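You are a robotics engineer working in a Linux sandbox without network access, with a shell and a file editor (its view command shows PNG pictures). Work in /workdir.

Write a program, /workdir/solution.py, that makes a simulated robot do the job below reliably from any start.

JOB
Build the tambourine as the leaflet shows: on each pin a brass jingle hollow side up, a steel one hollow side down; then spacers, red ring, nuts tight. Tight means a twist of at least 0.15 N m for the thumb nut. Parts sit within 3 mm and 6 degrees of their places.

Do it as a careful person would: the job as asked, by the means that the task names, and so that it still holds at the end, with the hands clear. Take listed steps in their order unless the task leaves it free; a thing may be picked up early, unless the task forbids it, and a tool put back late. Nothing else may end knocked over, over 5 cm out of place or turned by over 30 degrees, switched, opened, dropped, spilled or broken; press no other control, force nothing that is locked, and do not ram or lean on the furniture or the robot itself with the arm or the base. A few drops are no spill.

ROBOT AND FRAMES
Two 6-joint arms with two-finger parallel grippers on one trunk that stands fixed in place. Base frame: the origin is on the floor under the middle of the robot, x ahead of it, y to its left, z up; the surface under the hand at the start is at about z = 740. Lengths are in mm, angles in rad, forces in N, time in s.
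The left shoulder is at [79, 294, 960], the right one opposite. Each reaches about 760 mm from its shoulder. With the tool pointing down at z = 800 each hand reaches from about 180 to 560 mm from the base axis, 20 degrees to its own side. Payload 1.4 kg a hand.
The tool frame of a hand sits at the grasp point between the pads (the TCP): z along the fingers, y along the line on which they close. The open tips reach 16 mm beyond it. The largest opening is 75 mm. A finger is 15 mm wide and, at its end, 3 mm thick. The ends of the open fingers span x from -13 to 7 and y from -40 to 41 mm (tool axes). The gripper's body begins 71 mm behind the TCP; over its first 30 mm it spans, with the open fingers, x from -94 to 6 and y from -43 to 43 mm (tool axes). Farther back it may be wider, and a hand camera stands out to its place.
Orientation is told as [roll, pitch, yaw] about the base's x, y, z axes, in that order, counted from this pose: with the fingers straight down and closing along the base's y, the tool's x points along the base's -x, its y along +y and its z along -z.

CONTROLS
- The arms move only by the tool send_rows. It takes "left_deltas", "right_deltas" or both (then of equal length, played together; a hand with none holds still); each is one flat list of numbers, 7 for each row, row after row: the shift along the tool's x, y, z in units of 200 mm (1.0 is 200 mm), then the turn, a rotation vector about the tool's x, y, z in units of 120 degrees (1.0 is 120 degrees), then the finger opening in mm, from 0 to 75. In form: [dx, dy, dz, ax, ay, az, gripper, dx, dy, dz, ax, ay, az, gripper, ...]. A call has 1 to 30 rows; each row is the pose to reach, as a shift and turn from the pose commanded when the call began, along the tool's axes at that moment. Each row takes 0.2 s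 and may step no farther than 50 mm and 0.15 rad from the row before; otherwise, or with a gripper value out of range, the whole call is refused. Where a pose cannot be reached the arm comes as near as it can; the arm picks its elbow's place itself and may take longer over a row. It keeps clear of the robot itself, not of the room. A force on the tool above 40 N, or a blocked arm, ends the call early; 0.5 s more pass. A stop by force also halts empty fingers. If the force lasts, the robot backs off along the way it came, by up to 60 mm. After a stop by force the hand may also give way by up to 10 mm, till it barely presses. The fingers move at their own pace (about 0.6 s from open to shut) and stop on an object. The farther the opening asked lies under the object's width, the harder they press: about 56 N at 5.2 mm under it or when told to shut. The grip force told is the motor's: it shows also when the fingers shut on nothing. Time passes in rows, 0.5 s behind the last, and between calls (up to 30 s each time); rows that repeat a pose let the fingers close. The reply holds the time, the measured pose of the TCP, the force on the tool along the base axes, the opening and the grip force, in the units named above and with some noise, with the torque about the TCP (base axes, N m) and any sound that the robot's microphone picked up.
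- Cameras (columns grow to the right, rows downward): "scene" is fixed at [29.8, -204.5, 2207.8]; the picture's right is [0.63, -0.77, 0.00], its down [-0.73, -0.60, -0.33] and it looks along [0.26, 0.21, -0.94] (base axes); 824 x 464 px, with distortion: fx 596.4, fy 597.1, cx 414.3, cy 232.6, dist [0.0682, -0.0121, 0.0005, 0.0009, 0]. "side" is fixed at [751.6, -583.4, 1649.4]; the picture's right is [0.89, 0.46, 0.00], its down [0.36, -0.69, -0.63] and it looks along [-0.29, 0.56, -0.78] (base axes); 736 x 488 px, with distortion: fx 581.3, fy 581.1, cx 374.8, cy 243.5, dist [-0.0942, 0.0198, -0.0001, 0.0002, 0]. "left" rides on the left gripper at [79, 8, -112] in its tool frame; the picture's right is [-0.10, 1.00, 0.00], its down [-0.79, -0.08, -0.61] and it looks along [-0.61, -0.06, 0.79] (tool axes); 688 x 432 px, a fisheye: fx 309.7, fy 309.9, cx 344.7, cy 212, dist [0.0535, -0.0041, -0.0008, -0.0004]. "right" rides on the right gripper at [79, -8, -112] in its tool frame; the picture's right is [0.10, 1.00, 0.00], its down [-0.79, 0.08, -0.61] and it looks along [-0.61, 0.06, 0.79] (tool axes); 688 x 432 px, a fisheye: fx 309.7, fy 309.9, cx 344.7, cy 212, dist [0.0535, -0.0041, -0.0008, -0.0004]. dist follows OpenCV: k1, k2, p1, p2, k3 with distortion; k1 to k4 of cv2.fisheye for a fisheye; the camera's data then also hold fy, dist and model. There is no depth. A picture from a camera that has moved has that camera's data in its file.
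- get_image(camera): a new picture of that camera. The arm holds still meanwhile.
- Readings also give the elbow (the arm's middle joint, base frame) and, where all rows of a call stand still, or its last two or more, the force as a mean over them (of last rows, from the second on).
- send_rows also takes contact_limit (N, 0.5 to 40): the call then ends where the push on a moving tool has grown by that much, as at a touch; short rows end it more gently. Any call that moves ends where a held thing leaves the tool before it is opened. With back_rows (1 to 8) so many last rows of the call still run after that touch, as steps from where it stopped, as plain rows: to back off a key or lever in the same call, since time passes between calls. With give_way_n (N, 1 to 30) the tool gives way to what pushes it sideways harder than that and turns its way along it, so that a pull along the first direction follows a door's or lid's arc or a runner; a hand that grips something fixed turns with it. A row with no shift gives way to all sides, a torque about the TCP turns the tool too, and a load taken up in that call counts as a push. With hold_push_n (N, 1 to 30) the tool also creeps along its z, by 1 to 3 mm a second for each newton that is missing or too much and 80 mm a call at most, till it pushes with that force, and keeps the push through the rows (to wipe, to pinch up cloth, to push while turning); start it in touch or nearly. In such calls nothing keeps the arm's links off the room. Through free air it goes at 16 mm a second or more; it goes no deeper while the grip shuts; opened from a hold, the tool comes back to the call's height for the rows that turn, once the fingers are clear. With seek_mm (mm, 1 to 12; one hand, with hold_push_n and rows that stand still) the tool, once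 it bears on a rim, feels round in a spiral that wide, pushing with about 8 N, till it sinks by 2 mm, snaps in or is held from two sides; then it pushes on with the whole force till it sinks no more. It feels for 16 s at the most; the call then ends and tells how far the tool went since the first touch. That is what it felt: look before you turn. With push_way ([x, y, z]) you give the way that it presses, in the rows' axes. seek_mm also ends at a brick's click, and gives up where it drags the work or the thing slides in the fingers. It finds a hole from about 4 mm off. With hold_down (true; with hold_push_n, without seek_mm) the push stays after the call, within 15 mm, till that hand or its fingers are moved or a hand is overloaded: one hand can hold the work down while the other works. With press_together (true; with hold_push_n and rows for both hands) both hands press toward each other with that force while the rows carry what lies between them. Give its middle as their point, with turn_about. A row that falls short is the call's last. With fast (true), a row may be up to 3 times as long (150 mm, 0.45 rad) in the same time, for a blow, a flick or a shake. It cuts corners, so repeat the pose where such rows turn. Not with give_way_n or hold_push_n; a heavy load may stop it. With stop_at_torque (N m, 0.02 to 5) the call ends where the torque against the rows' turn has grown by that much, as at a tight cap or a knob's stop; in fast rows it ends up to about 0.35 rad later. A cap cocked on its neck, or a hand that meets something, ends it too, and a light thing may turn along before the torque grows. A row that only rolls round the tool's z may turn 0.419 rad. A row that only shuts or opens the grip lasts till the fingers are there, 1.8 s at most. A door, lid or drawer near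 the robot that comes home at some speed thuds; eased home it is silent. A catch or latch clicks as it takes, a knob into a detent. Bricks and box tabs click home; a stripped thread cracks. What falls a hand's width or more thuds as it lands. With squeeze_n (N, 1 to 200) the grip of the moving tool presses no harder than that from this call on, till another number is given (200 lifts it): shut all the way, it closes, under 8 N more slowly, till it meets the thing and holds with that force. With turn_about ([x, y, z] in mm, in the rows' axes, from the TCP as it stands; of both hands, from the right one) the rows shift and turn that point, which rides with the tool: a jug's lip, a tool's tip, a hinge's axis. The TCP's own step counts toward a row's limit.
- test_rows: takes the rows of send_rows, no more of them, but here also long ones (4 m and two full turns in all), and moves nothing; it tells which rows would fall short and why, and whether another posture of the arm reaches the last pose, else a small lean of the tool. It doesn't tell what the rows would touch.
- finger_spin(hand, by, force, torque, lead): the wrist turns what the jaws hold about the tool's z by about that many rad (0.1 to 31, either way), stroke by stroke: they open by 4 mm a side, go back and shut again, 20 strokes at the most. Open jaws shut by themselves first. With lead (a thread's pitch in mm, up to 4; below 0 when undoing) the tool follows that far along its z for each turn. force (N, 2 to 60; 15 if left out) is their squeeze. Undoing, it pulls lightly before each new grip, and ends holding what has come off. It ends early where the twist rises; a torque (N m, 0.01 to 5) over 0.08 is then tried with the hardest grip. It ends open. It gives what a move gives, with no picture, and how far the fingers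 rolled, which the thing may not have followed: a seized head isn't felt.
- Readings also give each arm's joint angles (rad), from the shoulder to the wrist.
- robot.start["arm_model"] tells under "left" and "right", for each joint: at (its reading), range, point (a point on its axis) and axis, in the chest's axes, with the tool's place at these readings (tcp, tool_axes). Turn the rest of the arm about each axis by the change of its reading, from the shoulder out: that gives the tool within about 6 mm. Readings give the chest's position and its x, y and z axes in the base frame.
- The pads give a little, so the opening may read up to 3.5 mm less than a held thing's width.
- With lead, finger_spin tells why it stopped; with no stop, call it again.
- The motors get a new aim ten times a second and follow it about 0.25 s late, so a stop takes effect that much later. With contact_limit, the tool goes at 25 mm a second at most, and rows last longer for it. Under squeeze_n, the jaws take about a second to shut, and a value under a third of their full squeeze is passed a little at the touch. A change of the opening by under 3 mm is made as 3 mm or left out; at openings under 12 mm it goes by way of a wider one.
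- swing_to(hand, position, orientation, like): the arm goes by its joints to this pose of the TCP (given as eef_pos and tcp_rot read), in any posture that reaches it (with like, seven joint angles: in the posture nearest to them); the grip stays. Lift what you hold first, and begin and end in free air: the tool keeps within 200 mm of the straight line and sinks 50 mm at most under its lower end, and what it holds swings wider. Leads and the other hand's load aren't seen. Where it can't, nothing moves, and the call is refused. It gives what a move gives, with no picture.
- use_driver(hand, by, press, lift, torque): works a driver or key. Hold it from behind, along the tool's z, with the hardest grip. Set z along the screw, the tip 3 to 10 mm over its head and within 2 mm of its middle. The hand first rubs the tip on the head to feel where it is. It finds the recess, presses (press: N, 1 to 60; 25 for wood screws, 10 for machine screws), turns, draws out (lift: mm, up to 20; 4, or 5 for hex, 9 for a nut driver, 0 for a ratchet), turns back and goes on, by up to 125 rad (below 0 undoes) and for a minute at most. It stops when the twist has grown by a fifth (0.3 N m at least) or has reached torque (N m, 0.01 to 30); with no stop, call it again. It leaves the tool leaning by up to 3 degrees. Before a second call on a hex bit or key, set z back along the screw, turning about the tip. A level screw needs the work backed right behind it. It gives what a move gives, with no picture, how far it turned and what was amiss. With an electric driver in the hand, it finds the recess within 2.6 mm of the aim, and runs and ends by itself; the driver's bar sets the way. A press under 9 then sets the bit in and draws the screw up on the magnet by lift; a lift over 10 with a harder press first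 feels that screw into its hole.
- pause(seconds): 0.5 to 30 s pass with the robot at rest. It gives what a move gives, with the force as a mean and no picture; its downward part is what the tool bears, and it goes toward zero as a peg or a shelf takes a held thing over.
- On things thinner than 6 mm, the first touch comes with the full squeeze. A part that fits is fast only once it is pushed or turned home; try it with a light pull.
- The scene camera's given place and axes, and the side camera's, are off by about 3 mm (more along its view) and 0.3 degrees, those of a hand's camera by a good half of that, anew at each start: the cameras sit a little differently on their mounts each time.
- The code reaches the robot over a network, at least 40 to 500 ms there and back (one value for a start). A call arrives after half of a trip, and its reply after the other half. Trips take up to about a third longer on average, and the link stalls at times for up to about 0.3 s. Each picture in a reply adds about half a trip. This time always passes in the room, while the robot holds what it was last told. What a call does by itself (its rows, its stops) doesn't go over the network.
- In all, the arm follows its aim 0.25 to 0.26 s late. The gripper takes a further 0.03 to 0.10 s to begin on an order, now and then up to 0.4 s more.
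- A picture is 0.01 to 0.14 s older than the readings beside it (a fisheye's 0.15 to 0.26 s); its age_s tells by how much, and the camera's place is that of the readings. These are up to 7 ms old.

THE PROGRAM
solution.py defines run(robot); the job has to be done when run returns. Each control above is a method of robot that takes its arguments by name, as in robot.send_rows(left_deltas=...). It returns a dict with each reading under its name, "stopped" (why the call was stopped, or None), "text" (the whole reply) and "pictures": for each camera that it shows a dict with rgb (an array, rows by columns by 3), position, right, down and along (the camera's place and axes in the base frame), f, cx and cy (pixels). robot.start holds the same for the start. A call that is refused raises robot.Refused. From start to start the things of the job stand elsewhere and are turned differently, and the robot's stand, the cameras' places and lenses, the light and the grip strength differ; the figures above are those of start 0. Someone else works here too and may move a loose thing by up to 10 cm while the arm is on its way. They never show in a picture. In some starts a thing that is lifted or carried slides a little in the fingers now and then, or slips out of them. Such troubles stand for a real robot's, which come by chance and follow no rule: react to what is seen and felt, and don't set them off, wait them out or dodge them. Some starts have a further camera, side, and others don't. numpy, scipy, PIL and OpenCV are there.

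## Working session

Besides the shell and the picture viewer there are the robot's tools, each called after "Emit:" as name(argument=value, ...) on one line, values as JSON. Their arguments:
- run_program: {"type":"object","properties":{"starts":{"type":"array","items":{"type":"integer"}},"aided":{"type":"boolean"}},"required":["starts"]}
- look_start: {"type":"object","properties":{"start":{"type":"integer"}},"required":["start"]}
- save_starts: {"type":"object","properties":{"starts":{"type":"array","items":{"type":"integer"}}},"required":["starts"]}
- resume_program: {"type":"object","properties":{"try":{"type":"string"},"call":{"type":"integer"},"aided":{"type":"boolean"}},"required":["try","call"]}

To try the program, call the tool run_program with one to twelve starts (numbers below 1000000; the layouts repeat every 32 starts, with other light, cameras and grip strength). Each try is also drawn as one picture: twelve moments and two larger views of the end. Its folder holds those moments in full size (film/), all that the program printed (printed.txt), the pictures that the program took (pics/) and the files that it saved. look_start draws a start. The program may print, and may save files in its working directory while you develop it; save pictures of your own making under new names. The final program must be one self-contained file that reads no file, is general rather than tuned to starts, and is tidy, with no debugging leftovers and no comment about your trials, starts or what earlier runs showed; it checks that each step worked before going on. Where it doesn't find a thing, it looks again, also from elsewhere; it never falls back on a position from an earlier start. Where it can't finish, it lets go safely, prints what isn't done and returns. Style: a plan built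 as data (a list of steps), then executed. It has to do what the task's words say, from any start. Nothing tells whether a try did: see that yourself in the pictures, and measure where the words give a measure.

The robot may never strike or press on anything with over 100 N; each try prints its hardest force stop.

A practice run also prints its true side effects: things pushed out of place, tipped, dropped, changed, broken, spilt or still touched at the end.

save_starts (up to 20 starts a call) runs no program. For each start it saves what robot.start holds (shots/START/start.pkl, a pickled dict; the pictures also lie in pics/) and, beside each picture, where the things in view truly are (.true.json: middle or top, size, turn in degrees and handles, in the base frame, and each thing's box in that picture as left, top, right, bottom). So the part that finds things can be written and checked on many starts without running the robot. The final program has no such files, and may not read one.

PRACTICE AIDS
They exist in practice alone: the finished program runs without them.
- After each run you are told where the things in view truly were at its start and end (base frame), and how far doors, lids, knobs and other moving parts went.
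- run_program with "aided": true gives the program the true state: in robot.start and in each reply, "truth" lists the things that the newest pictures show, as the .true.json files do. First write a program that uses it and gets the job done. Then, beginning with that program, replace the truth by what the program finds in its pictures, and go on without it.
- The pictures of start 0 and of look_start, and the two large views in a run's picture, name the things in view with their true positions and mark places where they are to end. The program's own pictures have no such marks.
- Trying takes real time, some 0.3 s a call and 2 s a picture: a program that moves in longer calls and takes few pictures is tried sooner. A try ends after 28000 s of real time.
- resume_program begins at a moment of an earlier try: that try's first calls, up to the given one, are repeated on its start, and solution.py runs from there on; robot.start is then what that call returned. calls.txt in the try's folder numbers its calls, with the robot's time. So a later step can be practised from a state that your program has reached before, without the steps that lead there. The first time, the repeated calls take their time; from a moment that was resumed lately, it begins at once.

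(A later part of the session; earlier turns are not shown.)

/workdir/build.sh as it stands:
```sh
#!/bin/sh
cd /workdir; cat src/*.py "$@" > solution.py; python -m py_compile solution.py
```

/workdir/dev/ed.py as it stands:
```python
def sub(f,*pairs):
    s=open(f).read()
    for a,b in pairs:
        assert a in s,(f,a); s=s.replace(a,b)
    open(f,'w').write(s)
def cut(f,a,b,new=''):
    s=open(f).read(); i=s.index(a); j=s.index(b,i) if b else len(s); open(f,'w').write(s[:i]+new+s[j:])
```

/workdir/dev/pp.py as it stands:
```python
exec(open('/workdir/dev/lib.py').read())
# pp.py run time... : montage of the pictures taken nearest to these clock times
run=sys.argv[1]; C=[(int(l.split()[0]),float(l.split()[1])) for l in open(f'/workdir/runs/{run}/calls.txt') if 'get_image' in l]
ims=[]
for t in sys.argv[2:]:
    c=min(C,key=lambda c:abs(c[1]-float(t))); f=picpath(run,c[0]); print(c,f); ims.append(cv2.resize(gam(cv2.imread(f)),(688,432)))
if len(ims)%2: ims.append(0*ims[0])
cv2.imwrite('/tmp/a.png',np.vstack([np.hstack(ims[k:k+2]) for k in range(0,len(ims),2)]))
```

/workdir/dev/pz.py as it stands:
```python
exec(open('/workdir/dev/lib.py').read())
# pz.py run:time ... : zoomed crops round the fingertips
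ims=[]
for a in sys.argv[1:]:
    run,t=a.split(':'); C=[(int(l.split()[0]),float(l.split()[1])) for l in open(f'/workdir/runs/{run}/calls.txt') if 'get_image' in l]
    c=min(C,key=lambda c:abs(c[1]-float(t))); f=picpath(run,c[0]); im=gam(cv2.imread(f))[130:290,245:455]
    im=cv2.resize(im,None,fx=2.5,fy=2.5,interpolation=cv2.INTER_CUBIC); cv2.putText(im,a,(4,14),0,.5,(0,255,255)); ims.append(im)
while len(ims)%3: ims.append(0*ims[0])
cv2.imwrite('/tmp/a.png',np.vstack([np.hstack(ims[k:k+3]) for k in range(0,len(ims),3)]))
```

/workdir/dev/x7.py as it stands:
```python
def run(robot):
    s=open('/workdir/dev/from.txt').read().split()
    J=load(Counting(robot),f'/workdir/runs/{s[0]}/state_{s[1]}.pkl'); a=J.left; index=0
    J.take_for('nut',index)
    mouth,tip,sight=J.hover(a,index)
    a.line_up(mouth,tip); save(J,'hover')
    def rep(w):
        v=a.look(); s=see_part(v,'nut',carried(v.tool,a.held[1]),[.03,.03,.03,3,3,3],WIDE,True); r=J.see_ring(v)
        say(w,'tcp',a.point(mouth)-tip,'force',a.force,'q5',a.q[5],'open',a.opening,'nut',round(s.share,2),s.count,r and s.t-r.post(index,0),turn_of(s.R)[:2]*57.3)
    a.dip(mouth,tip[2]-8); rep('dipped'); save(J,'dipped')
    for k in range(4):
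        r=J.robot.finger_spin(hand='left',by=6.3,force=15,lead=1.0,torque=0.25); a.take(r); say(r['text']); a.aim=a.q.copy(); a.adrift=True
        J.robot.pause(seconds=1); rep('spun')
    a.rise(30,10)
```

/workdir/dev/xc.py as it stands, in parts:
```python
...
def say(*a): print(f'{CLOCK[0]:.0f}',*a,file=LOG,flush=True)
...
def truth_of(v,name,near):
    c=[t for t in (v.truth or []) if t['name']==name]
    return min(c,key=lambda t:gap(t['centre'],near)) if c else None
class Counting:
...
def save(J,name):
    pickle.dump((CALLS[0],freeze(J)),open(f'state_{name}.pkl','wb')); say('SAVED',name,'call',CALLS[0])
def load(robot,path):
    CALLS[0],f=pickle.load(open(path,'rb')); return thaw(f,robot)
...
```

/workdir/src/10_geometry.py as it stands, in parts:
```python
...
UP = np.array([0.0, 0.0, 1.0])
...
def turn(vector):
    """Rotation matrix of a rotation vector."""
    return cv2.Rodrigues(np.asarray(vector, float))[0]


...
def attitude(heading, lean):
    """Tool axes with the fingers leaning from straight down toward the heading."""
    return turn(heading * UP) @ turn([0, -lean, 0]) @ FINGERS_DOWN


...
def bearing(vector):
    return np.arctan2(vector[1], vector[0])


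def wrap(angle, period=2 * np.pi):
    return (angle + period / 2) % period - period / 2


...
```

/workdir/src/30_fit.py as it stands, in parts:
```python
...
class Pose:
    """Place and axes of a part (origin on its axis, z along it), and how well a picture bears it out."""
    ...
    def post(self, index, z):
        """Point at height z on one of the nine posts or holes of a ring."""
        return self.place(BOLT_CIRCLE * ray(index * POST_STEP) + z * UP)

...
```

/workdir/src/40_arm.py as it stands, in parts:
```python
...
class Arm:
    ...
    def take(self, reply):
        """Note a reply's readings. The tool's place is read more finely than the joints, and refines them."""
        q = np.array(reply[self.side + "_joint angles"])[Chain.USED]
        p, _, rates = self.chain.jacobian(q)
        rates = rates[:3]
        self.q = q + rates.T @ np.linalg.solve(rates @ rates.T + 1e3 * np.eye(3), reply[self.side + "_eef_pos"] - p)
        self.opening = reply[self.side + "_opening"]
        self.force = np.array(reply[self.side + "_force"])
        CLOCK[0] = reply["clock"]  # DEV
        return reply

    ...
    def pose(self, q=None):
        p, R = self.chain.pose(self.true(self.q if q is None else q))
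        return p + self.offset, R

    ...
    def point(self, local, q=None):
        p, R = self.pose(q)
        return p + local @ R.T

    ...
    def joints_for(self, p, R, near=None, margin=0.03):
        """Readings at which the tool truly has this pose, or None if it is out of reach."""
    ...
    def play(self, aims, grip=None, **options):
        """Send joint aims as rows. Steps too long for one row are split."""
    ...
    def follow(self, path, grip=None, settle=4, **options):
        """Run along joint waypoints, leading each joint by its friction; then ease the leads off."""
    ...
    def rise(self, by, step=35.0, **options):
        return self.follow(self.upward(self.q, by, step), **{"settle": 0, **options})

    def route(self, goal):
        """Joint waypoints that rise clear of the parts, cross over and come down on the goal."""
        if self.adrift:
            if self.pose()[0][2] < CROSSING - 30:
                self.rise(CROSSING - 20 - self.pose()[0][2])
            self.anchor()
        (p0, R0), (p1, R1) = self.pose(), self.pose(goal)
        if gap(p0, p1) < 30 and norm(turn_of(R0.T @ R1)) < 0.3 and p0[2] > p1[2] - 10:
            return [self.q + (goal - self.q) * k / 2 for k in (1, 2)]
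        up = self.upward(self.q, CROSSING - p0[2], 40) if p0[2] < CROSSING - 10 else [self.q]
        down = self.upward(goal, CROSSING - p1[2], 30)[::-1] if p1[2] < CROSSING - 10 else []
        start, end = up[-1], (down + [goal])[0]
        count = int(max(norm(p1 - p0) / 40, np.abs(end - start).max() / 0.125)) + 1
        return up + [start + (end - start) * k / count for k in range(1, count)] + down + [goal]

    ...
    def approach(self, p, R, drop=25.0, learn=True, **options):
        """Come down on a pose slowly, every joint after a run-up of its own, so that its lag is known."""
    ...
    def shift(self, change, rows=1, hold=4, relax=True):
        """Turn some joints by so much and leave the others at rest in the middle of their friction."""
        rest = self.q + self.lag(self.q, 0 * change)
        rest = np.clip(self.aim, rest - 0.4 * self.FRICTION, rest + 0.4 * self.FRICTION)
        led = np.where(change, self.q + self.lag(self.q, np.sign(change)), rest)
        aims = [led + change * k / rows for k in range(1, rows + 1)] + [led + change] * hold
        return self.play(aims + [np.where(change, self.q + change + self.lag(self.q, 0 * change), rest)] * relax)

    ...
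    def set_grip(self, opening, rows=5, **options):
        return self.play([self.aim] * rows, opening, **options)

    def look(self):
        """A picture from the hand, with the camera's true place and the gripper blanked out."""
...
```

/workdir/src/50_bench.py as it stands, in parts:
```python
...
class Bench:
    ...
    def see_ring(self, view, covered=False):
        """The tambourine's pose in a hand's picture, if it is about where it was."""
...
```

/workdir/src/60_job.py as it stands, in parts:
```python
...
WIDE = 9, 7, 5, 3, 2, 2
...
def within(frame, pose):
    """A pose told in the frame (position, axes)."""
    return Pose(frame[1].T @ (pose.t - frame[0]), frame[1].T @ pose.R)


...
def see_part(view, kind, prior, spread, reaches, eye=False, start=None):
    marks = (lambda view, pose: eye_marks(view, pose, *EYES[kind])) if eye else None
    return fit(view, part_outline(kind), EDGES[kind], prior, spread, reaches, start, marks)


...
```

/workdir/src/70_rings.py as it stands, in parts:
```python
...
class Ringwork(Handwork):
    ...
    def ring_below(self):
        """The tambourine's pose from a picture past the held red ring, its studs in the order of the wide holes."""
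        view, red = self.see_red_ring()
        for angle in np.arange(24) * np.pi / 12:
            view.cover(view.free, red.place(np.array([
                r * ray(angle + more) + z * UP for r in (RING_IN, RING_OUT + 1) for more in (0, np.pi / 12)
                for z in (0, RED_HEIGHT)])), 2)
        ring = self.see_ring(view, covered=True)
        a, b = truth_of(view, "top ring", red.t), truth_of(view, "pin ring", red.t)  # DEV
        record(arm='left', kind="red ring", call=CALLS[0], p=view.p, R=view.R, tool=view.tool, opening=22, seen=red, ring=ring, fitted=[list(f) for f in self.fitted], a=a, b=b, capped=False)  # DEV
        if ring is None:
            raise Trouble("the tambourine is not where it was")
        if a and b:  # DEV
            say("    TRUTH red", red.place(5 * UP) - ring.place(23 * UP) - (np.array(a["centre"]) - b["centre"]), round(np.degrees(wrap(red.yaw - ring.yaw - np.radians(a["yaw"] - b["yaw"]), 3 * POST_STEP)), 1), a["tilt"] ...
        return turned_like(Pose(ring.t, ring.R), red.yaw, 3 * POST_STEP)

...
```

```bash
cd /workdir && cut -c1-420 runs/025_start28/log.txt | grep -vE "nudge|holes|^(left|right)_(joint|elbow)|^right|^chest"; cp runs/022_start28/state_home.pkl runs/025_start28/
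```

```text
881   fetch left nut [392. 524.] lean 0.0 1.0 92 [ 1.4  0.1 -0.6] None
885   approach left [ 5.2 -3.7  8.1 -3.2 -0.3  0.6] [-0.  -2.5 -0.1]
885   around 0.99 91 [-1.4  1.8  1.1] [ 1.3 -4.3 -1.2]
890   approach left [ 0.6 -4.3 -0.   0.   2.1  1.8] [0.7 0.5 1.7]
890   around 1.0 92 [ 0.6 -0.  -0.4] [0.1 0.5 2.1]
893   closed 22.3 [-0.7 -0.5 16.1]
903   approach left [  0.6  11.  -22.3  13.   -4.3   0.7] [ 0.9 -2.1  0.3]
903     held 1.0 36 [-0.8 -0.8 15.4] [ 0.8 -3.6]
903     ring 0.9 241 4 [ 2.4  1.5 -0.1] [ 0.1  0.  -0.1]
903    hover [54.4 20.5 -6.7] [ 3.7 -8.5 23.3]
909 SAVED hover call 447
911     ring 0.86 225 3 [-0.   0.6 -0.8] [0.1 0.1 0.1]
911 dipped tcp [-1.  -0.6 -2.3] force [-3.1  2.7  2.6] q5 -1.2811656563373117 open 22.3 nut 1.0 36 [-0.5 -0.6 52.1] [0.9 0.9]
911 SAVED dipped call 449
976 clock: 976.0
left_eef_pos: [425.1, 30.8, 785.5]
left_tcp_rot: [0.014, 0.115, -0.834]
left_force: [1.0, -1.2, 2.0]
left_mean force: [1.44, -1.69, 2.47]
left_torque: [-0.09, -0.01, -0.25]
left_opening: 43.2
left_grip_force: 10.8
fingers rolled: 3.491
strokes: 2
stopped: the grip shut on nothing
976     ring 0.03 6 1 [-1.4  1.2 -0. ] [-0.  -0.  -0.6]
976 spun tcp [ -4.    1.9 -24.5] force [ 1.  -1.2  2. ] q5 -0.1689287614244587 open 43.2 nut 0.12 11 None [3.2 4.9]
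991 clock: 991.2
left_eef_pos: [422.0, 36.9, 786.5]
left_tcp_rot: [-0.009, 0.091, -1.138]
left_force: [-1.1, 0.9, 0.3]
left_mean force: [-1.67, 1.54, 0.02]
left_torque: [0.04, -0.02, -0.02]
left_opening: 38.9
left_grip_force: 0.1
fingers rolled: 0.105
strokes: 2
stopped: the twist at the wrist rose to the torque asked for
991     ring 0.06 18 1 [ 2.4 -4.4  3.4] [-0.   0.  -0.3]
991 spun tcp [ -7.5   8.  -23.1] force [-1.1  0.9  0.3] q5 -0.4520339457361756 open 38.9 nut 0.15 14 None [2.3 4. ]
1007 clock: 1007.2
left_eef_pos: [422.9, 35.2, 791.4]
left_tcp_rot: [-0.016, 0.075, -1.206]
left_force: [-3.2, 1.8, -0.6]
left_mean force: [-2.35, 1.92, -0.29]
left_torque: [-0.03, 0.04, 0.0]
left_opening: 37.1
left_grip_force: 0.1
fingers rolled: 0.0
strokes: 2
stopped: the twist at the wrist rose to the torque asked for
1007     ring 0.05 14 1 [ 4.1 -5.   3.7] [-0.   0.  -0.1]
1007 spun tcp [ -6.7   6.  -18.1] force [-3.2  1.8 -0.6] q5 -0.5169369674564521 open 37.1 nut 0.22 20 None [1.2 3.5]
1022 clock: 1021.5
left_eef_pos: [423.3, 33.6, 790.0]
left_tcp_rot: [-0.012, 0.057, -1.246]
left_force: [-1.6, 1.6, 0.5]
left_mean force: [-1.64, 1.36, 0.05]
left_torque: [-0.04, 0.02, 0.0]
left_opening: 37.4
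left_grip_force: 0.1
fingers rolled: 0.0
strokes: 2
stopped: the twist at the wrist rose to the torque asked for
1022     ring 0.08 23 1 [ 4.1 -6.   4.2] [-0.  -0.  -1.3]
1022 spun tcp [ -6.2   4.2 -19.4] force [-1.6  1.6  0.5] q5 -0.5549771375434779 open 37.4 nut 0.13 12 None [1.  2.5]
```

```bash
cd /workdir && python dev/pp.py 025_start28 911 977 992 1023; tail -22 runs/025_start28/calls.txt
```

```text
(449, 911.2) /workdir/runs/025_start28/pics/504_left.png
(452, 977.7) /workdir/runs/025_start28/pics/508_left.png
(455, 992.9) /workdir/runs/025_start28/pics/511_left.png
(461, 1023.2) /workdir/runs/025_start28/pics/517_left.png
441 893.8 s send_rows
442 899.5 s send_rows
443 903.3 s send_rows
444 903.4 s get_image
445 905.3 s send_rows
446 907.1 s send_rows
447 908.9 s send_rows
448 911.1 s send_rows
449 911.2 s get_image
450 976.0 s finger_spin
451 977.6 s pause
452 977.7 s get_image
453 991.2 s finger_spin
454 992.8 s pause
455 992.9 s get_image
456 1007.2 s finger_spin
457 1008.8 s pause
458 1009.0 s get_image
459 1021.5 s finger_spin
460 1023.1 s pause
461 1023.2 s get_image
462 1024.9 s send_rows
```

View /tmp/a.png

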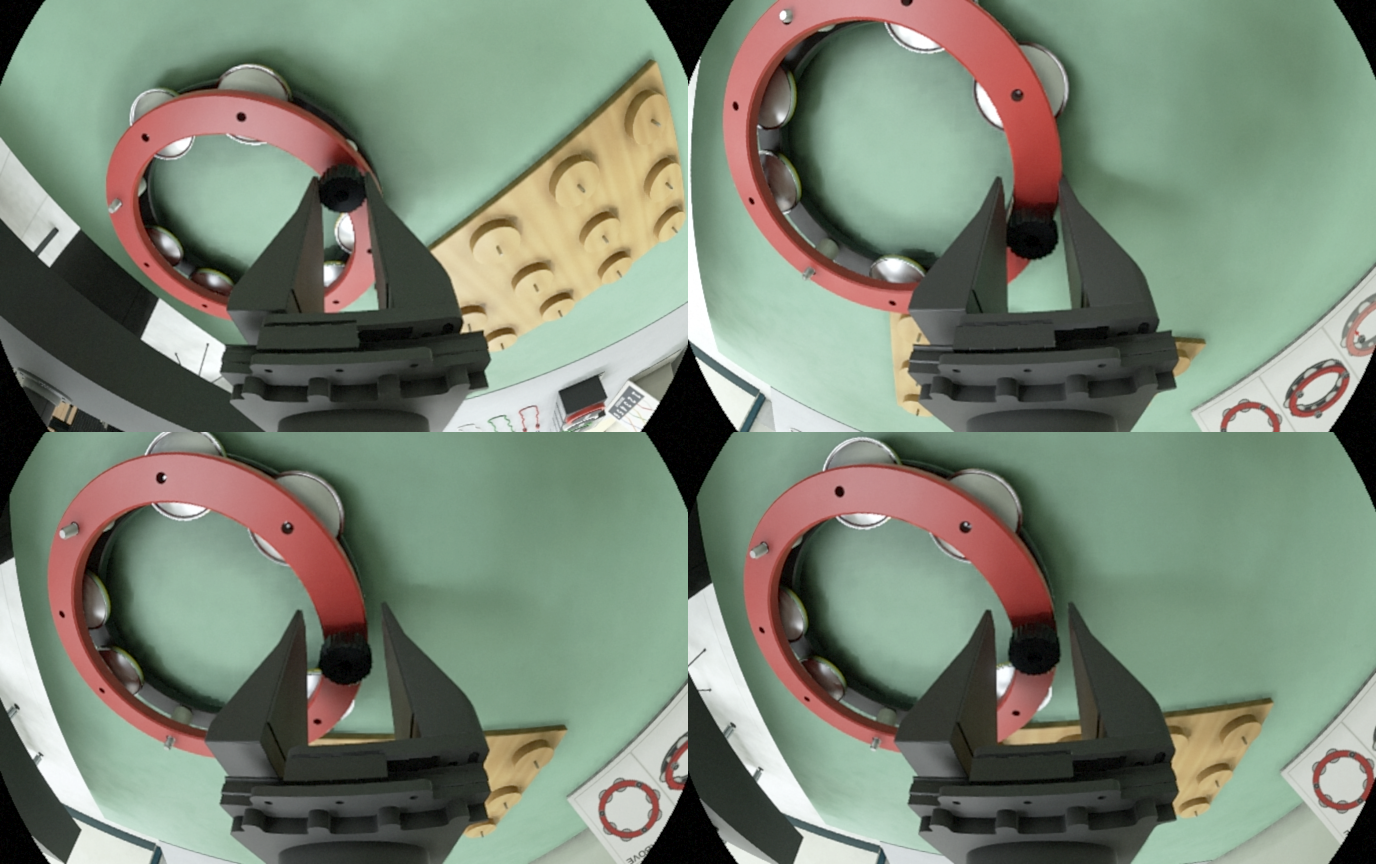

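```bash
cd /workdir && python - <<'E'
exec(open('dev/ed.py').read())
sub('src/40_arm.py',("    def route(self, goal):",'''    def circle(self, centre, by, sink=0.0, step=0.13):
        """Joint waypoints that turn the hand clockwise about an upright axis, as far as they can."""
        (p, R), count, path = self.pose(), int(abs(by) / step) + 1, [self.q]
        for k in range(1, count + 1):
            swing = turn(-by * k / count * UP)
            q = self.joints_for(centre + swing @ (p - centre) - sink * k / count * UP, swing @ R, path[-1], 0.05)
            if q is None:
                break
            path.append(q)
        return path[1:]

    def route(self, goal):'''),
('''        self.force = np.array(reply[self.side + "_force"])
''','''        self.force, self.torque = (np.array(reply[self.side + key]) for key in ("_force", "_torque"))
'''))
E
cat > dev/x8.py <<'E'
def run(robot):
    s=open('/workdir/dev/from.txt').read().split()
    J=load(Counting(robot),f'/workdir/runs/{s[0]}/state_{s[1]}.pkl'); a=J.left; index=0; H=[52.]
    def rep(w):
        v=a.look(); r=J.see_ring(v); s=see_part(v,'nut',Pose(r.post(index,H[0]),r.R),[.01,.01,.01,1,1,3],WIDE,True); t=truth_of(v,'top ring',r.t)
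        H[0]=(s.t-r.post(index,0))[2]
        say(w,'in tool',within(v.tool,s).t,'force',a.force,'q5 %.2f'%a.q[5],'open',a.opening,'nut',round(s.share,2),s.count,s.t-r.post(index,0),t and (t['centre'],t['yaw'],t['tilt']))
        return s.t
    c=rep('start'); facing=bearing(c-a.shoulder)
    for k in range(12):
        by=wrap(bearing(-a.pose()[1][:,0])-facing)+1.55; loc=a.pose()[1].T@(c-a.pose()[0]); c=a.point(loc)
        path=a.circle(c,by,3.); n=4 if k in(0,1,6,11) else 30
        for i in range(0,len(path),n):
            a.follow(path[i:i+n],settle=1 if n==4 else 3); say('   roll %.2f'%a.q[5],a.point(loc)-c,(a.q-path[i:i+n][-1])*1000,a.force,(a.torque*100))
        a.shift(np.zeros(6),hold=3); c=rep('rolled')
        a.set_grip(44,4); a.held=None
        a.follow(a.circle(c,-3.1,-14.),settle=0)
        R=attitude(facing+1.55,0); a.approach(c-R@[0,0,15.],R,drop=12); c=rep('back')
        a.set_grip(0,squeeze_n=30); say('  closed',a.opening)
        if k==3: save(J,'four')
    a.set_grip(44,4); a.rise(30,10); save(J,'end')
E
echo "025_start28 dipped" > dev/from.txt; ./build.sh dev/xc.py dev/x8.py
```

```text
(no output)
```

Emit:
resume_program(try="025_start28", call=449, aided=true)

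```text
start 28: the program ran to its end; ended at 1191 s after 114 calls; force stops 0; side effects: none; picture: runs/026_start28/film.png
truly, at the start (base frame, mm): pin ring middle [450.0, 118.0, 763.0], turned -90.0 degrees; top ring middle [605.0, 392.0, 745.0], turned 2.0 degrees; brass jingle middle [423.0, -121.0, 761.0], turned -70.0 degrees; steel jingle middle [569.0, -68.0, 761.0], turned -70.0 degrees; brass jingle middle [449.0, -194.0, 761.0], turned -70.0 degrees; steel jingle middle [596.0, -142.0, 761.0], turned -70.0 degrees; brass jingle middle [475.0, -268.0, 761.0], turned -70.0 degrees; steel jingle middle [622.0, -215.0, 761.0], turned -70.0 degrees; brass jingle middle [496.0, -95.0, 761.0], turned -70.0 degrees; steel jingle middle [643.0, -42.0, 761.0], turned -70.0 degrees; brass jingle middle [522.0, -168.0, 761.0], turned -70.0 degrees; steel jingle middle [669.0, -116.0, 761.0], turned -70.0 degrees; brass jingle middle [548.0, -242.0, 761.0], turned -70.0 degrees; steel jingle middle [695.0, -189.0, 761.0], turned -70.0 degrees; spacer middle [659.0, 220.0, 748.0], turned -109.0 degrees; spacer middle [607.0, 131.0, 748.0], turned -130.0 degrees
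truly, at the end (base frame, mm): pin ring middle [342.0, 17.0, 763.0], turned -83.0 degrees; top ring middle [342.0, 17.0, 773.0], turned -82.0 degrees; brass jingle middle [345.0, 105.0, 755.0], turned -139.0 degrees; steel jingle middle [345.0, 105.0, 760.0], turned -135.0 degrees; brass jingle middle [401.0, 82.0, 755.0], turned -145.0 degrees; steel jingle middle [400.0, 82.0, 760.0], turned 40.0 degrees; brass jingle middle [415.0, -30.0, 755.0], turned 23.0 degrees; steel jingle middle [415.0, -30.0, 760.0], turned 17.0 degrees; brass jingle middle [367.0, -67.0, 755.0], turned 149.0 degrees; steel jingle middle [367.0, -67.0, 760.0], turned 29.0 degrees; brass jingle middle [255.0, 36.0, 755.0], turned -51.0 degrees; steel jingle middle [256.0, 36.0, 760.0], turned 52.0 degrees; brass jingle middle [263.0, -24.0, 755.0], turned -54.0 degrees; steel jingle middle [263.0, -24.0, 760.0], turned 29.0 degrees; spacer middle [308.0, -64.0, 760.0], turned 134.0 degrees; spacer middle [289.0, 87.0, 760.0], turned 127.0 degrees
```

```bash
cd /workdir && cut -c1-220 runs/026_start28/log.txt | grep -vE " ring |approach"; cp runs/022_start28/state_home.pkl runs/026_start28/
```

```text
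0 start in tool [ 0.5 -0.7 13.5] force [-3.1  2.7  2.6] q5 -1.28 open 22.3 nut 0.97 36 [-0.2 -0.4 52.5] ([340.0, 17.0, 773.0], -82.0, 0)
913    roll -1.46 [-0.1 -0.9  0.4] [  0.9  -1.4 -11.8  12.6  -1.4  11.3] [ 0.3 -0.4  1.7] [-5. -3.  2.]
915 rolled in tool [ 0.6 -0.8 13.4] force [-0.6  0.5  1.1] q5 -1.46 open 22.3 nut 1.0 36 [-0.6 -0.2 52.5] ([340.0, 17.0, 773.0], -82.0, 0)
926 back in tool [-0.2 -0.1 16.9] force [-1.1  0.2  0.3] q5 1.44 open 44.6 nut 0.95 87 [ 0.7  1.3 51.4] ([340.0, 17.0, 773.0], -82.0, 0)
929   closed 22.3
931    roll 0.95 [-0.1 -0.8  0. ] [ 0.5  1.1 -4.1  5.  -0.5 14.9] [-1.9  0.5  0.2] [12.  6. -2.]
933    roll 0.47 [ 0.3 -0.9  0.1] [ -0.1   4.3 -12.4  10.   -0.5  14.9] [-4.3  2.   0.2] [13.  4.  1.]
935    roll -0.01 [ 0.1 -1.3  0.3] [ 0.7 -2.9 -2.4  1.5 -0.3 13.9] [-1.4  0.1  0.4] [ 5. -2.  3.]
937    roll -0.48 [ 0.3 -1.8  0.6] [  1.2   3.6 -18.   12.6  -0.9  11.9] [ 1.  -1.6  1.9] [-5. -4.  4.]
939    roll -0.96 [-0.2 -1.4  0.8] [  1.1   2.8 -18.8  16.   -1.1  19.3] [ 0.2 -1.3  1.9] [ -4. -15.   3.]
941    roll -1.46 [-0.5 -0.5  0.7] [ 1.9 -7.6 -1.1  4.9  1.1 13.7] [-0.6 -0.7  2.8] [0. 1. 4.]
942 rolled in tool [ 0.7 -0.9 15.2] force [-0.3 -0.6  1.7] q5 -1.46 open 22.3 nut 0.97 37 [-0.5 -0.1 52.4] ([341.0, 17.0, 773.0], -82.0, 0)
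954 back in tool [ 0.5 -0.1 20. ] force [ 0.1  0.  -0.4] q5 1.43 open 43.6 nut 0.96 88 [ 0.7  1.3 50.5] ([341.0, 17.0, 773.0], -82.0, 0)
956   closed 22.3
963    roll -1.46 [-0.   0.1  0.7] [ 0.8 -6.3 -3.2  7.6  2.7  8.2] [-1.7  0.2  0.9] [ -5. -15.   2.]
964 rolled in tool [ 1.3 -0.9 18.5] force [-1.3  0.5  0.4] q5 -1.46 open 22.3 nut 0.95 39 [-0.6 -0.4 51.1] ([341.0, 17.0, 773.0], -82.0, 0)
976 back in tool [ 1.4  0.4 17.4] force [-0.5  0.2 -0.3] q5 1.44 open 44.3 nut 0.93 86 [ 0.8  1.3 50.2] ([341.0, 17.0, 773.0], -82.0, 0)
978   closed 22.3
985    roll -1.46 [ 0.5 -0.   0.7] [ 2.  -5.5 -4.   6.   7.  10.3] [ 0.8 -0.9  2.9] [-5. -4.  4.]
986 rolled in tool [ 2.2 -0.9 15.8] force [-1.5  1.6  0.1] q5 -1.46 open 22.0 nut 1.0 41 [-0.5 -0.5 50.7] ([341.0, 17.0, 773.0], -82.0, 0)
998 back in tool [ 0.9 -0.4 17.8] force [-0.6  0.8  0.6] q5 1.43 open 44.3 nut 0.97 89 [ 1.   1.1 49.6] ([341.0, 17.0, 773.0], -82.0, 0)
1000   closed 22.0
1000 SAVED four call 487
1007    roll -1.46 [ 0.1 -0.4  0.8] [  1.7  -1.7 -12.1  14.3   3.4  11.1] [-0.3 -1.4  2.6] [-10.  -9.   4.]
1008 rolled in tool [ 1.6 -0.9 16.5] force [-0.4  0.6  1. ] q5 -1.46 open 22.0 nut 0.98 40 [-0.6 -0.6 50.1] ([341.0, 17.0, 773.0], -83.0, 0)
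1019 back in tool [ 0.5  0.  18.3] force [-1.5  0.6 -0.4] q5 1.44 open 43.9 nut 0.98 90 [ 1.   1.1 49. ] ([341.0, 17.0, 773.0], -83.0, 0)
1022   closed 22.0
1028    roll -1.46 [0.1 0.3 0.9] [ 0.7 -4.4 -7.4 11.7  3.4  8.8] [0.5 0.  1.4] [4. 4. 5.]
1030 rolled in tool [ 1.2 -0.9 16.8] force [ 2.1 -1.6  2.3] q5 -1.46 open 22.0 nut 1.0 40 [-0.4 -0.5 49.9] ([341.0, 17.0, 773.0], -83.0, 0)
1042 back in tool [ 0.7  2.  17.2] force [ 0.4 -0.9  1.4] q5 1.44 open 44.3 nut 0.96 88 [ 1.1  1.1 48.4] ([341.0, 17.0, 773.0], -83.0, 0)
1045   closed 22.3
1047    roll 0.96 [-0.1 -0.5 -0.2] [ 1.1 -1.3  0.8  1.6  2.8 18.5] [-0.8  0.  -0.2] [10.  5.  3.]
1049    roll 0.47 [ 0.4 -0.8  0. ] [-0.1 -7.7  9.8 -8.   0.4 13.6] [-1.2 -0.1  0.2] [10. -2.  0.]
1051    roll -0.01 [ 0.9 -1.2  0.4] [-0.6 -2.7 -3.5  0.1 -1.7  9.7] [ 1.9 -1.5  0.8] [-1.  7.  8.]
1053    roll -0.48 [ 1.1 -1.4  0.5] [-0.6 -2.1 -7.3  2.3 -1.  13.2] [-2.   0.7  0.3] [  8. -14.   2.]
1055    roll -0.95 [ 0.6 -1.6  0.9] [  0.5   1.9 -18.   12.6  -0.6  17.9] [ 0.4 -0.5  2.6] [-10. -10.   5.]
1057    roll -1.46 [ 0.9 -0.3  0.6] [-1.  -5.7 -4.6  4.1 -0.  13.5] [ 0.  -0.6  2.2] [-9. -2.  3.]
1058 rolled in tool [ 2.  -0.8 14.3] force [ 0.4 -0.7  1.6] q5 -1.46 open 22.0 nut 0.9 35 [ 0.1 -0.3 50.1] ([341.0, 17.0, 773.0], -83.0, 0)
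1070 back in tool [ 1.7 -1.  16.7] force [-2.   0.7  0.2] q5 1.44 open 44.3 nut 0.96 88 [ 1.   0.9 48.3] ([341.0, 17.0, 773.0], -83.0, 0)
1072   closed 22.3
1079    roll -1.45 [0.  0.9 0.3] [-1.  -2.1 -9.6 14.   1.5 13.1] [-0.2  0.2  1.3] [-14.  -6.   2.]
1081 rolled in tool [ 2.7 -0.8 14.7] force [ 0.6 -0.5  0. ] q5 -1.45 open 22.0 nut 0.9 36 [-0.1 -0.1 49.7] ([341.0, 17.0, 773.0], -83.0, 0)
1092 back in tool [ 1.2 -0.4 20. ] force [-0.5  1.4 -0.3] q5 1.44 open 44.3 nut 1.0 92 [ 1.1  1.  47.4] ([341.0, 17.0, 773.0], -83.0, 0)
1095   closed 22.3
1101    roll -1.46 [-0.1 -0.5  0.8] [ 0.7 -4.1 -8.2 10.8 -0.5  9.9] [-0.3 -0.1  1.9] [6. 4. 2.]
1103 rolled in tool [ 2.1 -0.9 18.3] force [ 0.9 -2.1  2.2] q5 -1.46 open 22.3 nut 0.91 39 [-0.3 -0.4 48.6] ([341.0, 17.0, 773.0], -83.0, 0)
1114 back in tool [ 0.6 -1.3 19. ] force [-2.6  1.9 -0.7] q5 1.44 open 44.3 nut 0.91 84 [ 1.   1.1 47. ] ([341.0, 17.0, 773.0], -83.0, 0)
1116   closed 22.3
1123    roll -1.46 [-0.2 -0.1  0.8] [-0.1 -7.4 -2.3  6.6 -0.7 10.1] [-0.8  0.   1.8] [-14. -13.   6.]
1124 rolled in tool [ 1.5 -0.9 17.4] force [ 0.4 -1.   1.9] q5 -1.46 open 22.3 nut 0.9 37 [-0.3 -0.4 47.9] ([341.0, 17.0, 773.0], -83.0, 0)
1136 back in tool [ 0.6 -1.1 17.8] force [-0.2 -0.1  0.3] q5 1.44 open 44.3 nut 0.9 83 [ 0.7  0.9 47.1] ([341.0, 17.0, 773.0], -83.0, 0)
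1139   closed 22.3
1145    roll -1.47 [-0.3  0.3  0.5] [ 0.8 -6.9 -1.3  7.4  2.5  4.9] [ 1.8 -1.3  2.3] [3. 3. 5.]
1147 rolled in tool [ 1.2 -0.8 16.7] force [ 0.7 -1.   1.9] q5 -1.47 open 22.3 nut 0.88 35 [-0.2 -0.5 47.5] ([341.0, 17.0, 773.0], -83.0, 0)
1158 back in tool [-0.4 -2.2 17.2] force [-2.2  0.6  0.4] q5 1.44 open 44.3 nut 0.99 91 [ 1.1  1.  46.1] ([341.0, 17.0, 773.0], -83.0, 0)
1161   closed 22.3
1163    roll 0.96 [0.1 0.3 0. ] [-1.4 -2.1  1.9  1.5  0.1 15.8] [-3.1  0.  -0.6] [ 7. 11.  6.]
1165    roll 0.47 [ 0.5 -0.5  0.4] [ -1.1   3.1 -11.6   9.9  -0.7  12.8] [ 2.1 -2.8  2. ] [19.  7.  6.]
1167    roll -0.00 [ 0.2 -0.9  0.6] [-0.4 -1.4 -6.2  5.5 -0.9 14.6] [ 1.7 -3.   1.6] [ 6. -9.  5.]
1169    roll -0.48 [ 0.4 -0.8  0.7] [ -0.1   2.4 -15.6  12.2   0.4  12.9] [ 3.2 -3.   3.8] [ 5. 11.  5.]
1171    roll -0.96 [-0.2 -0.9  0.8] [  1.2  -0.  -13.5  13.    0.8  17.1] [ 0.4 -0.9  1.5] [-2. -9.  7.]
1173    roll -1.46 [-0.7 -0.2  0.8] [  1.4  -1.6 -12.9  17.2   0.4  16.6] [ 0.  -0.8  2.4] [-6. -2.  8.]
1174 rolled in tool [ 0.9 -0.9 15.5] force [0.3 0.3 1.5] q5 -1.46 open 22.3 nut 0.92 35 [-0.1 -0.2 47.3] ([342.0, 17.0, 773.0], -82.0, 0)
1186 back in tool [ 0.7 -0.7 18.4] force [-1.4  0.   0.4] q5 1.44 open 44.6 nut 0.93 86 [ 0.8  0.7 46.1] ([342.0, 17.0, 773.0], -82.0, 0)
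1188   closed 22.7
1191 SAVED end call 563
```

```bash
cd /workdir && cat > dev/x9.py <<'E'
def run(robot):
    s=open('/workdir/dev/from.txt').read().split()
    J=load(Counting(robot),f'/workdir/runs/{s[0]}/state_{s[1]}.pkl'); a=J.left; index=0; H=[46.]
    def rep(w):
        v=a.look(); r=J.see_ring(v); s=see_part(v,'nut',Pose(r.post(index,H[0]),r.R),[.01,.01,.01,1,1,3],WIDE,True); t=truth_of(v,'top ring',r.t)
        H[0]=(s.t-r.post(index,0))[2]
        say(w,'in tool',within(v.tool,s).t,'q5 %.2f'%a.q[5],'nut',round(s.share,2),s.count,s.t-r.post(index,0),'yaw %.1f'%np.degrees(r.yaw),t and (t['centre'],t['yaw'],t['tilt']))
        return s.t
    c=J.ring.post(index,46.); facing=bearing(c-a.shoulder); R=attitude(facing+1.85,0)
    for k in range(10):
        a.approach(c-R@[0,0,14.],R,drop=12,grip=44); c=rep('back')
        a.set_grip(0,squeeze_n=30); loc=a.pose()[1].T@(c-a.pose()[0]); c=a.point(loc)
        if k==3: save(J,'late')
        path=a.circle(c,3.7,2.); y=J.ring.yaw
        if k<3:
            r=a.follow(path,settle=2,stop_at_torque=.15); say('   roll %.2f'%a.q[5],a.point(loc)-c,a.force,(a.torque*100),r['stopped'])
        else:
            n=0
            for i in range(0,len(path),2):
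                a.follow(path[i:i+2],settle=0); r=a.play([a.aim]*4); e=(a.q-path[i:i+2][-1])*1000
                say('   roll %.2f'%a.q[5],a.point(loc)-c,e[5].round(),a.force,(a.torque*100),[k for k in r if 'mean' in k] if i==0 else '')
                if e[5]>45:
                    rep('  twist'); n+=1
                    if n>2 or a.torque[2]>.45: break
            if n: break
        a.set_grip(44,4); a.follow(a.circle(c,-3.7,-12.),settle=0)
    a.shift(np.zeros(6)); say(a.torque*100); rep('relaxed')
    a.set_grip(44,4); a.rise(30,10); save(J,'end')
E
echo "026_start28 end" > dev/from.txt; ./build.sh dev/xc.py dev/x9.py
```

```text
(no output)
```

Emit:
resume_program(try="026_start28", call=563, aided=true)

```text
start 28: the program crashed; ended at 1264 s after 39 calls; force stops 0; side effects: tb nut1 is still touched; picture: runs/027_start28/film.png
truly, at the start (base frame, mm): pin ring middle [450.0, 118.0, 763.0], turned -90.0 degrees; top ring middle [605.0, 392.0, 745.0], turned 2.0 degrees; brass jingle middle [423.0, -121.0, 761.0], turned -70.0 degrees; steel jingle middle [569.0, -68.0, 761.0], turned -70.0 degrees; brass jingle middle [449.0, -194.0, 761.0], turned -70.0 degrees; steel jingle middle [596.0, -142.0, 761.0], turned -70.0 degrees; brass jingle middle [475.0, -268.0, 761.0], turned -70.0 degrees; steel jingle middle [622.0, -215.0, 761.0], turned -70.0 degrees; brass jingle middle [496.0, -95.0, 761.0], turned -70.0 degrees; steel jingle middle [643.0, -42.0, 761.0], turned -70.0 degrees; brass jingle middle [522.0, -168.0, 761.0], turned -70.0 degrees; steel jingle middle [669.0, -116.0, 761.0], turned -70.0 degrees; brass jingle middle [548.0, -242.0, 761.0], turned -70.0 degrees; steel jingle middle [695.0, -189.0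, 761.0], turned -70.0 degrees; spacer middle [659.0, 220.0, 748.0], turned -109.0 degrees; spacer middle [607.0, 131.0, 748.0], turned -130.0 degrees
truly, at the end (base frame, mm): pin ring middle [340.0, 21.0, 763.0], turned -85.0 degrees; top ring middle [340.0, 21.0, 773.0], turned -85.0 degrees; brass jingle middle [347.0, 108.0, 755.0], turned -141.0 degrees; steel jingle middle [347.0, 108.0, 760.0], turned -137.0 degrees; brass jingle middle [401.0, 83.0, 755.0], turned -147.0 degrees; steel jingle middle [401.0, 83.0, 760.0], turned 38.0 degrees; steel jingle middle [412.0, -30.0, 760.0], turned 15.0 degrees; brass jingle middle [363.0, -64.0, 755.0], turned 147.0 degrees; steel jingle middle [363.0, -64.0, 760.0], turned 27.0 degrees; brass jingle middle [255.0, 42.0, 755.0], turned -53.0 degrees; steel jingle middle [255.0, 42.0, 760.0], turned 51.0 degrees; brass jingle middle [261.0, -18.0, 755.0], turned -56.0 degrees; steel jingle middle [261.0, -18.0, 760.0], turned 27.0 degrees; spacer middle [303.0, -59.0, 760.0], turned 132.0 degrees; spacer middle [290.0, 93.0, 760.0], turned 125.0 degrees; spacer middle [428.0, 30.0, 760.0], turned 167.0 degrees
Traceback (most recent call last):
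  File "solution.py", line 1785, in run
    a.follow(path[i:i+2],settle=0); r=a.play([a.aim]*4); e=(a.q-path[i:i+2][-1])*1000
    ~~~~~~~~^^^^^^^^^^^^^^^^^^^^^^
  File "solution.py", line 729, in follow
    return self.play(aims + ([aims[-1]] * settle + [goal + sag] if settle else []), grip, **options)
           ~~~~~~~~~^^^^^^^^^^^^^^^^^^^^^^^^^^^^^^^^^^^^^^^^^^^^^^^^^^^^^^^^^^^^^^^^^^^^^^^^^^^^^^^^
  File "solution.py", line 704, in play
    raise Trouble(f"the {self.side} hand stopped: {reply['stopped']}")
<run_path>.Trouble: the left hand stopped: stopped in row 2 (left hand): the held thing left the tool; the commanded pose is now the measured one
```

```bash
cd /workdir && cut -c1-160 runs/027_start28/log.txt | grep -vE " ring |approach" > /tmp/l; grep -v roll /tmp/l; tail -32 /tmp/l; cp runs/022_start28/state_home.pkl runs/027_start28/
```

```text
1196 back in tool [-0.7  0.9 15.8] q5 1.74 nut 0.99 91 [ 0.7  1.1 45.6] yaw 7.0 ([342.0, 17.0, 773.0], -82.0, 0)
1219 back in tool [-0.3  1.  15.5] q5 1.74 nut 0.98 90 [ 0.8  1.1 45. ] yaw 7.1 ([342.0, 18.0, 773.0], -82.0, 0)
1223 ADRIFT left stopped in row 3 (left hand): the torque grew by the amount asked; the commanded pose is now the measured one "[48.1, -291.1, 1221.9]\nleft joi
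1231 back in tool [ 1.2  0.  12.6] q5 1.73 nut 0.92 85 [ 0.6  0.9 45.7] yaw 6.9 ([342.0, 18.0, 773.0], -83.0, 0)
1236 ADRIFT left stopped in row 3 (left hand): the torque grew by the amount asked; the commanded pose is now the measured one "[48.1, -291.1, 1221.9]\nleft joi
1244 back in tool [ 0.2 -0.8 13.9] q5 1.73 nut 0.91 84 [ 0.5  0.8 45.9] yaw 7.0 ([342.0, 18.0, 773.0], -83.0, 0)
1247 SAVED late call 589
1264 ADRIFT left stopped in row 2 (left hand): the held thing left the tool; the commanded pose is now the measured one "right_elbow: [48.1, -291.1, 1221.9]\nle
1196 back in tool [-0.7  0.9 15.8] q5 1.74 nut 0.99 91 [ 0.7  1.1 45.6] yaw 7.0 ([342.0, 17.0, 773.0], -82.0, 0)
1207    roll -1.76 [0.1 0.2 0.8] [-0.3  0.2  0.1] [ -3. -14.  12.] None
1219 back in tool [-0.3  1.  15.5] q5 1.74 nut 0.98 90 [ 0.8  1.1 45. ] yaw 7.1 ([342.0, 18.0, 773.0], -82.0, 0)
1223 ADRIFT left stopped in row 3 (left hand): the torque grew by the amount asked; the commanded pose is now the measured one "[48.1, -291.1, 1221.9]\nleft joi
1223    roll 1.61 [0.4 0.4 0.2] [ 2.7 -0.6  3.5] [  1.  -4. -18.] stopped in row 3 (left hand): the torque grew by the amount asked; the commanded pose is now t
1231 back in tool [ 1.2  0.  12.6] q5 1.73 nut 0.92 85 [ 0.6  0.9 45.7] yaw 6.9 ([342.0, 18.0, 773.0], -83.0, 0)
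1236 ADRIFT left stopped in row 3 (left hand): the torque grew by the amount asked; the commanded pose is now the measured one "[48.1, -291.1, 1221.9]\nleft joi
1236    roll 1.60 [ 0.1 -0.4  0. ] [ 1.8 -0.7  2.4] [ -1.  -9. -19.] stopped in row 3 (left hand): the torque grew by the amount asked; the commanded pose is no
1244 back in tool [ 0.2 -0.8 13.9] q5 1.73 nut 0.91 84 [ 0.5  0.8 45.9] yaw 7.0 ([342.0, 18.0, 773.0], -83.0, 0)
1247 SAVED late call 589
1250    roll 1.49 [ 0.   0.8 -0.4] 16.0 [-3.9  1.8  0.8] [ 0. -1. 18.] ['left_mean force', 'right_mean force']
1252    roll 1.26 [ 0.2 -0.9 -0.4] 37.0 [-1.9 -0.5  0.3] [20. 12. 28.] 
1256    roll 1.01 [ 2.7 -1.2 -0.3] 32.0 [-0.4 -0.2  0.8] [ 4. 18. 28.] 
1258    roll 0.76 [ 5.3 -1.5  0. ] 17.0 [-2.1  1.9  0. ] [ 8.  0. 21.] 
1260    roll 0.54 [ 5.  -3.6  0. ] 31.0 [-1.5 -0.1  0.8] [27.  0. 30.] 
1263    roll 0.29 [ 7.  -6.6  0.3] 20.0 [-1.8  0.9  0.3] [ 7.  3. 20.] 
1264 ADRIFT left stopped in row 2 (left hand): the held thing left the tool; the commanded pose is now the measured one "right_elbow: [48.1, -291.1, 1221.9]\nle
```

```bash
cd /workdir && python dev/pz.py 026_start28:926 026_start28:1070 027_start28:1196 027_start28:1219 027_start28:1231 027_start28:1244; ls runs/027_start28/film
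```

```text
00_911s.png
01_963s.png
02_963s.png
03_1016s.png
04_1070s.png
05_1070s.png
06_1126s.png
07_1126s.png
08_1188s.png
09_1251s.png
10_1251s.png
11_1264s.png
```

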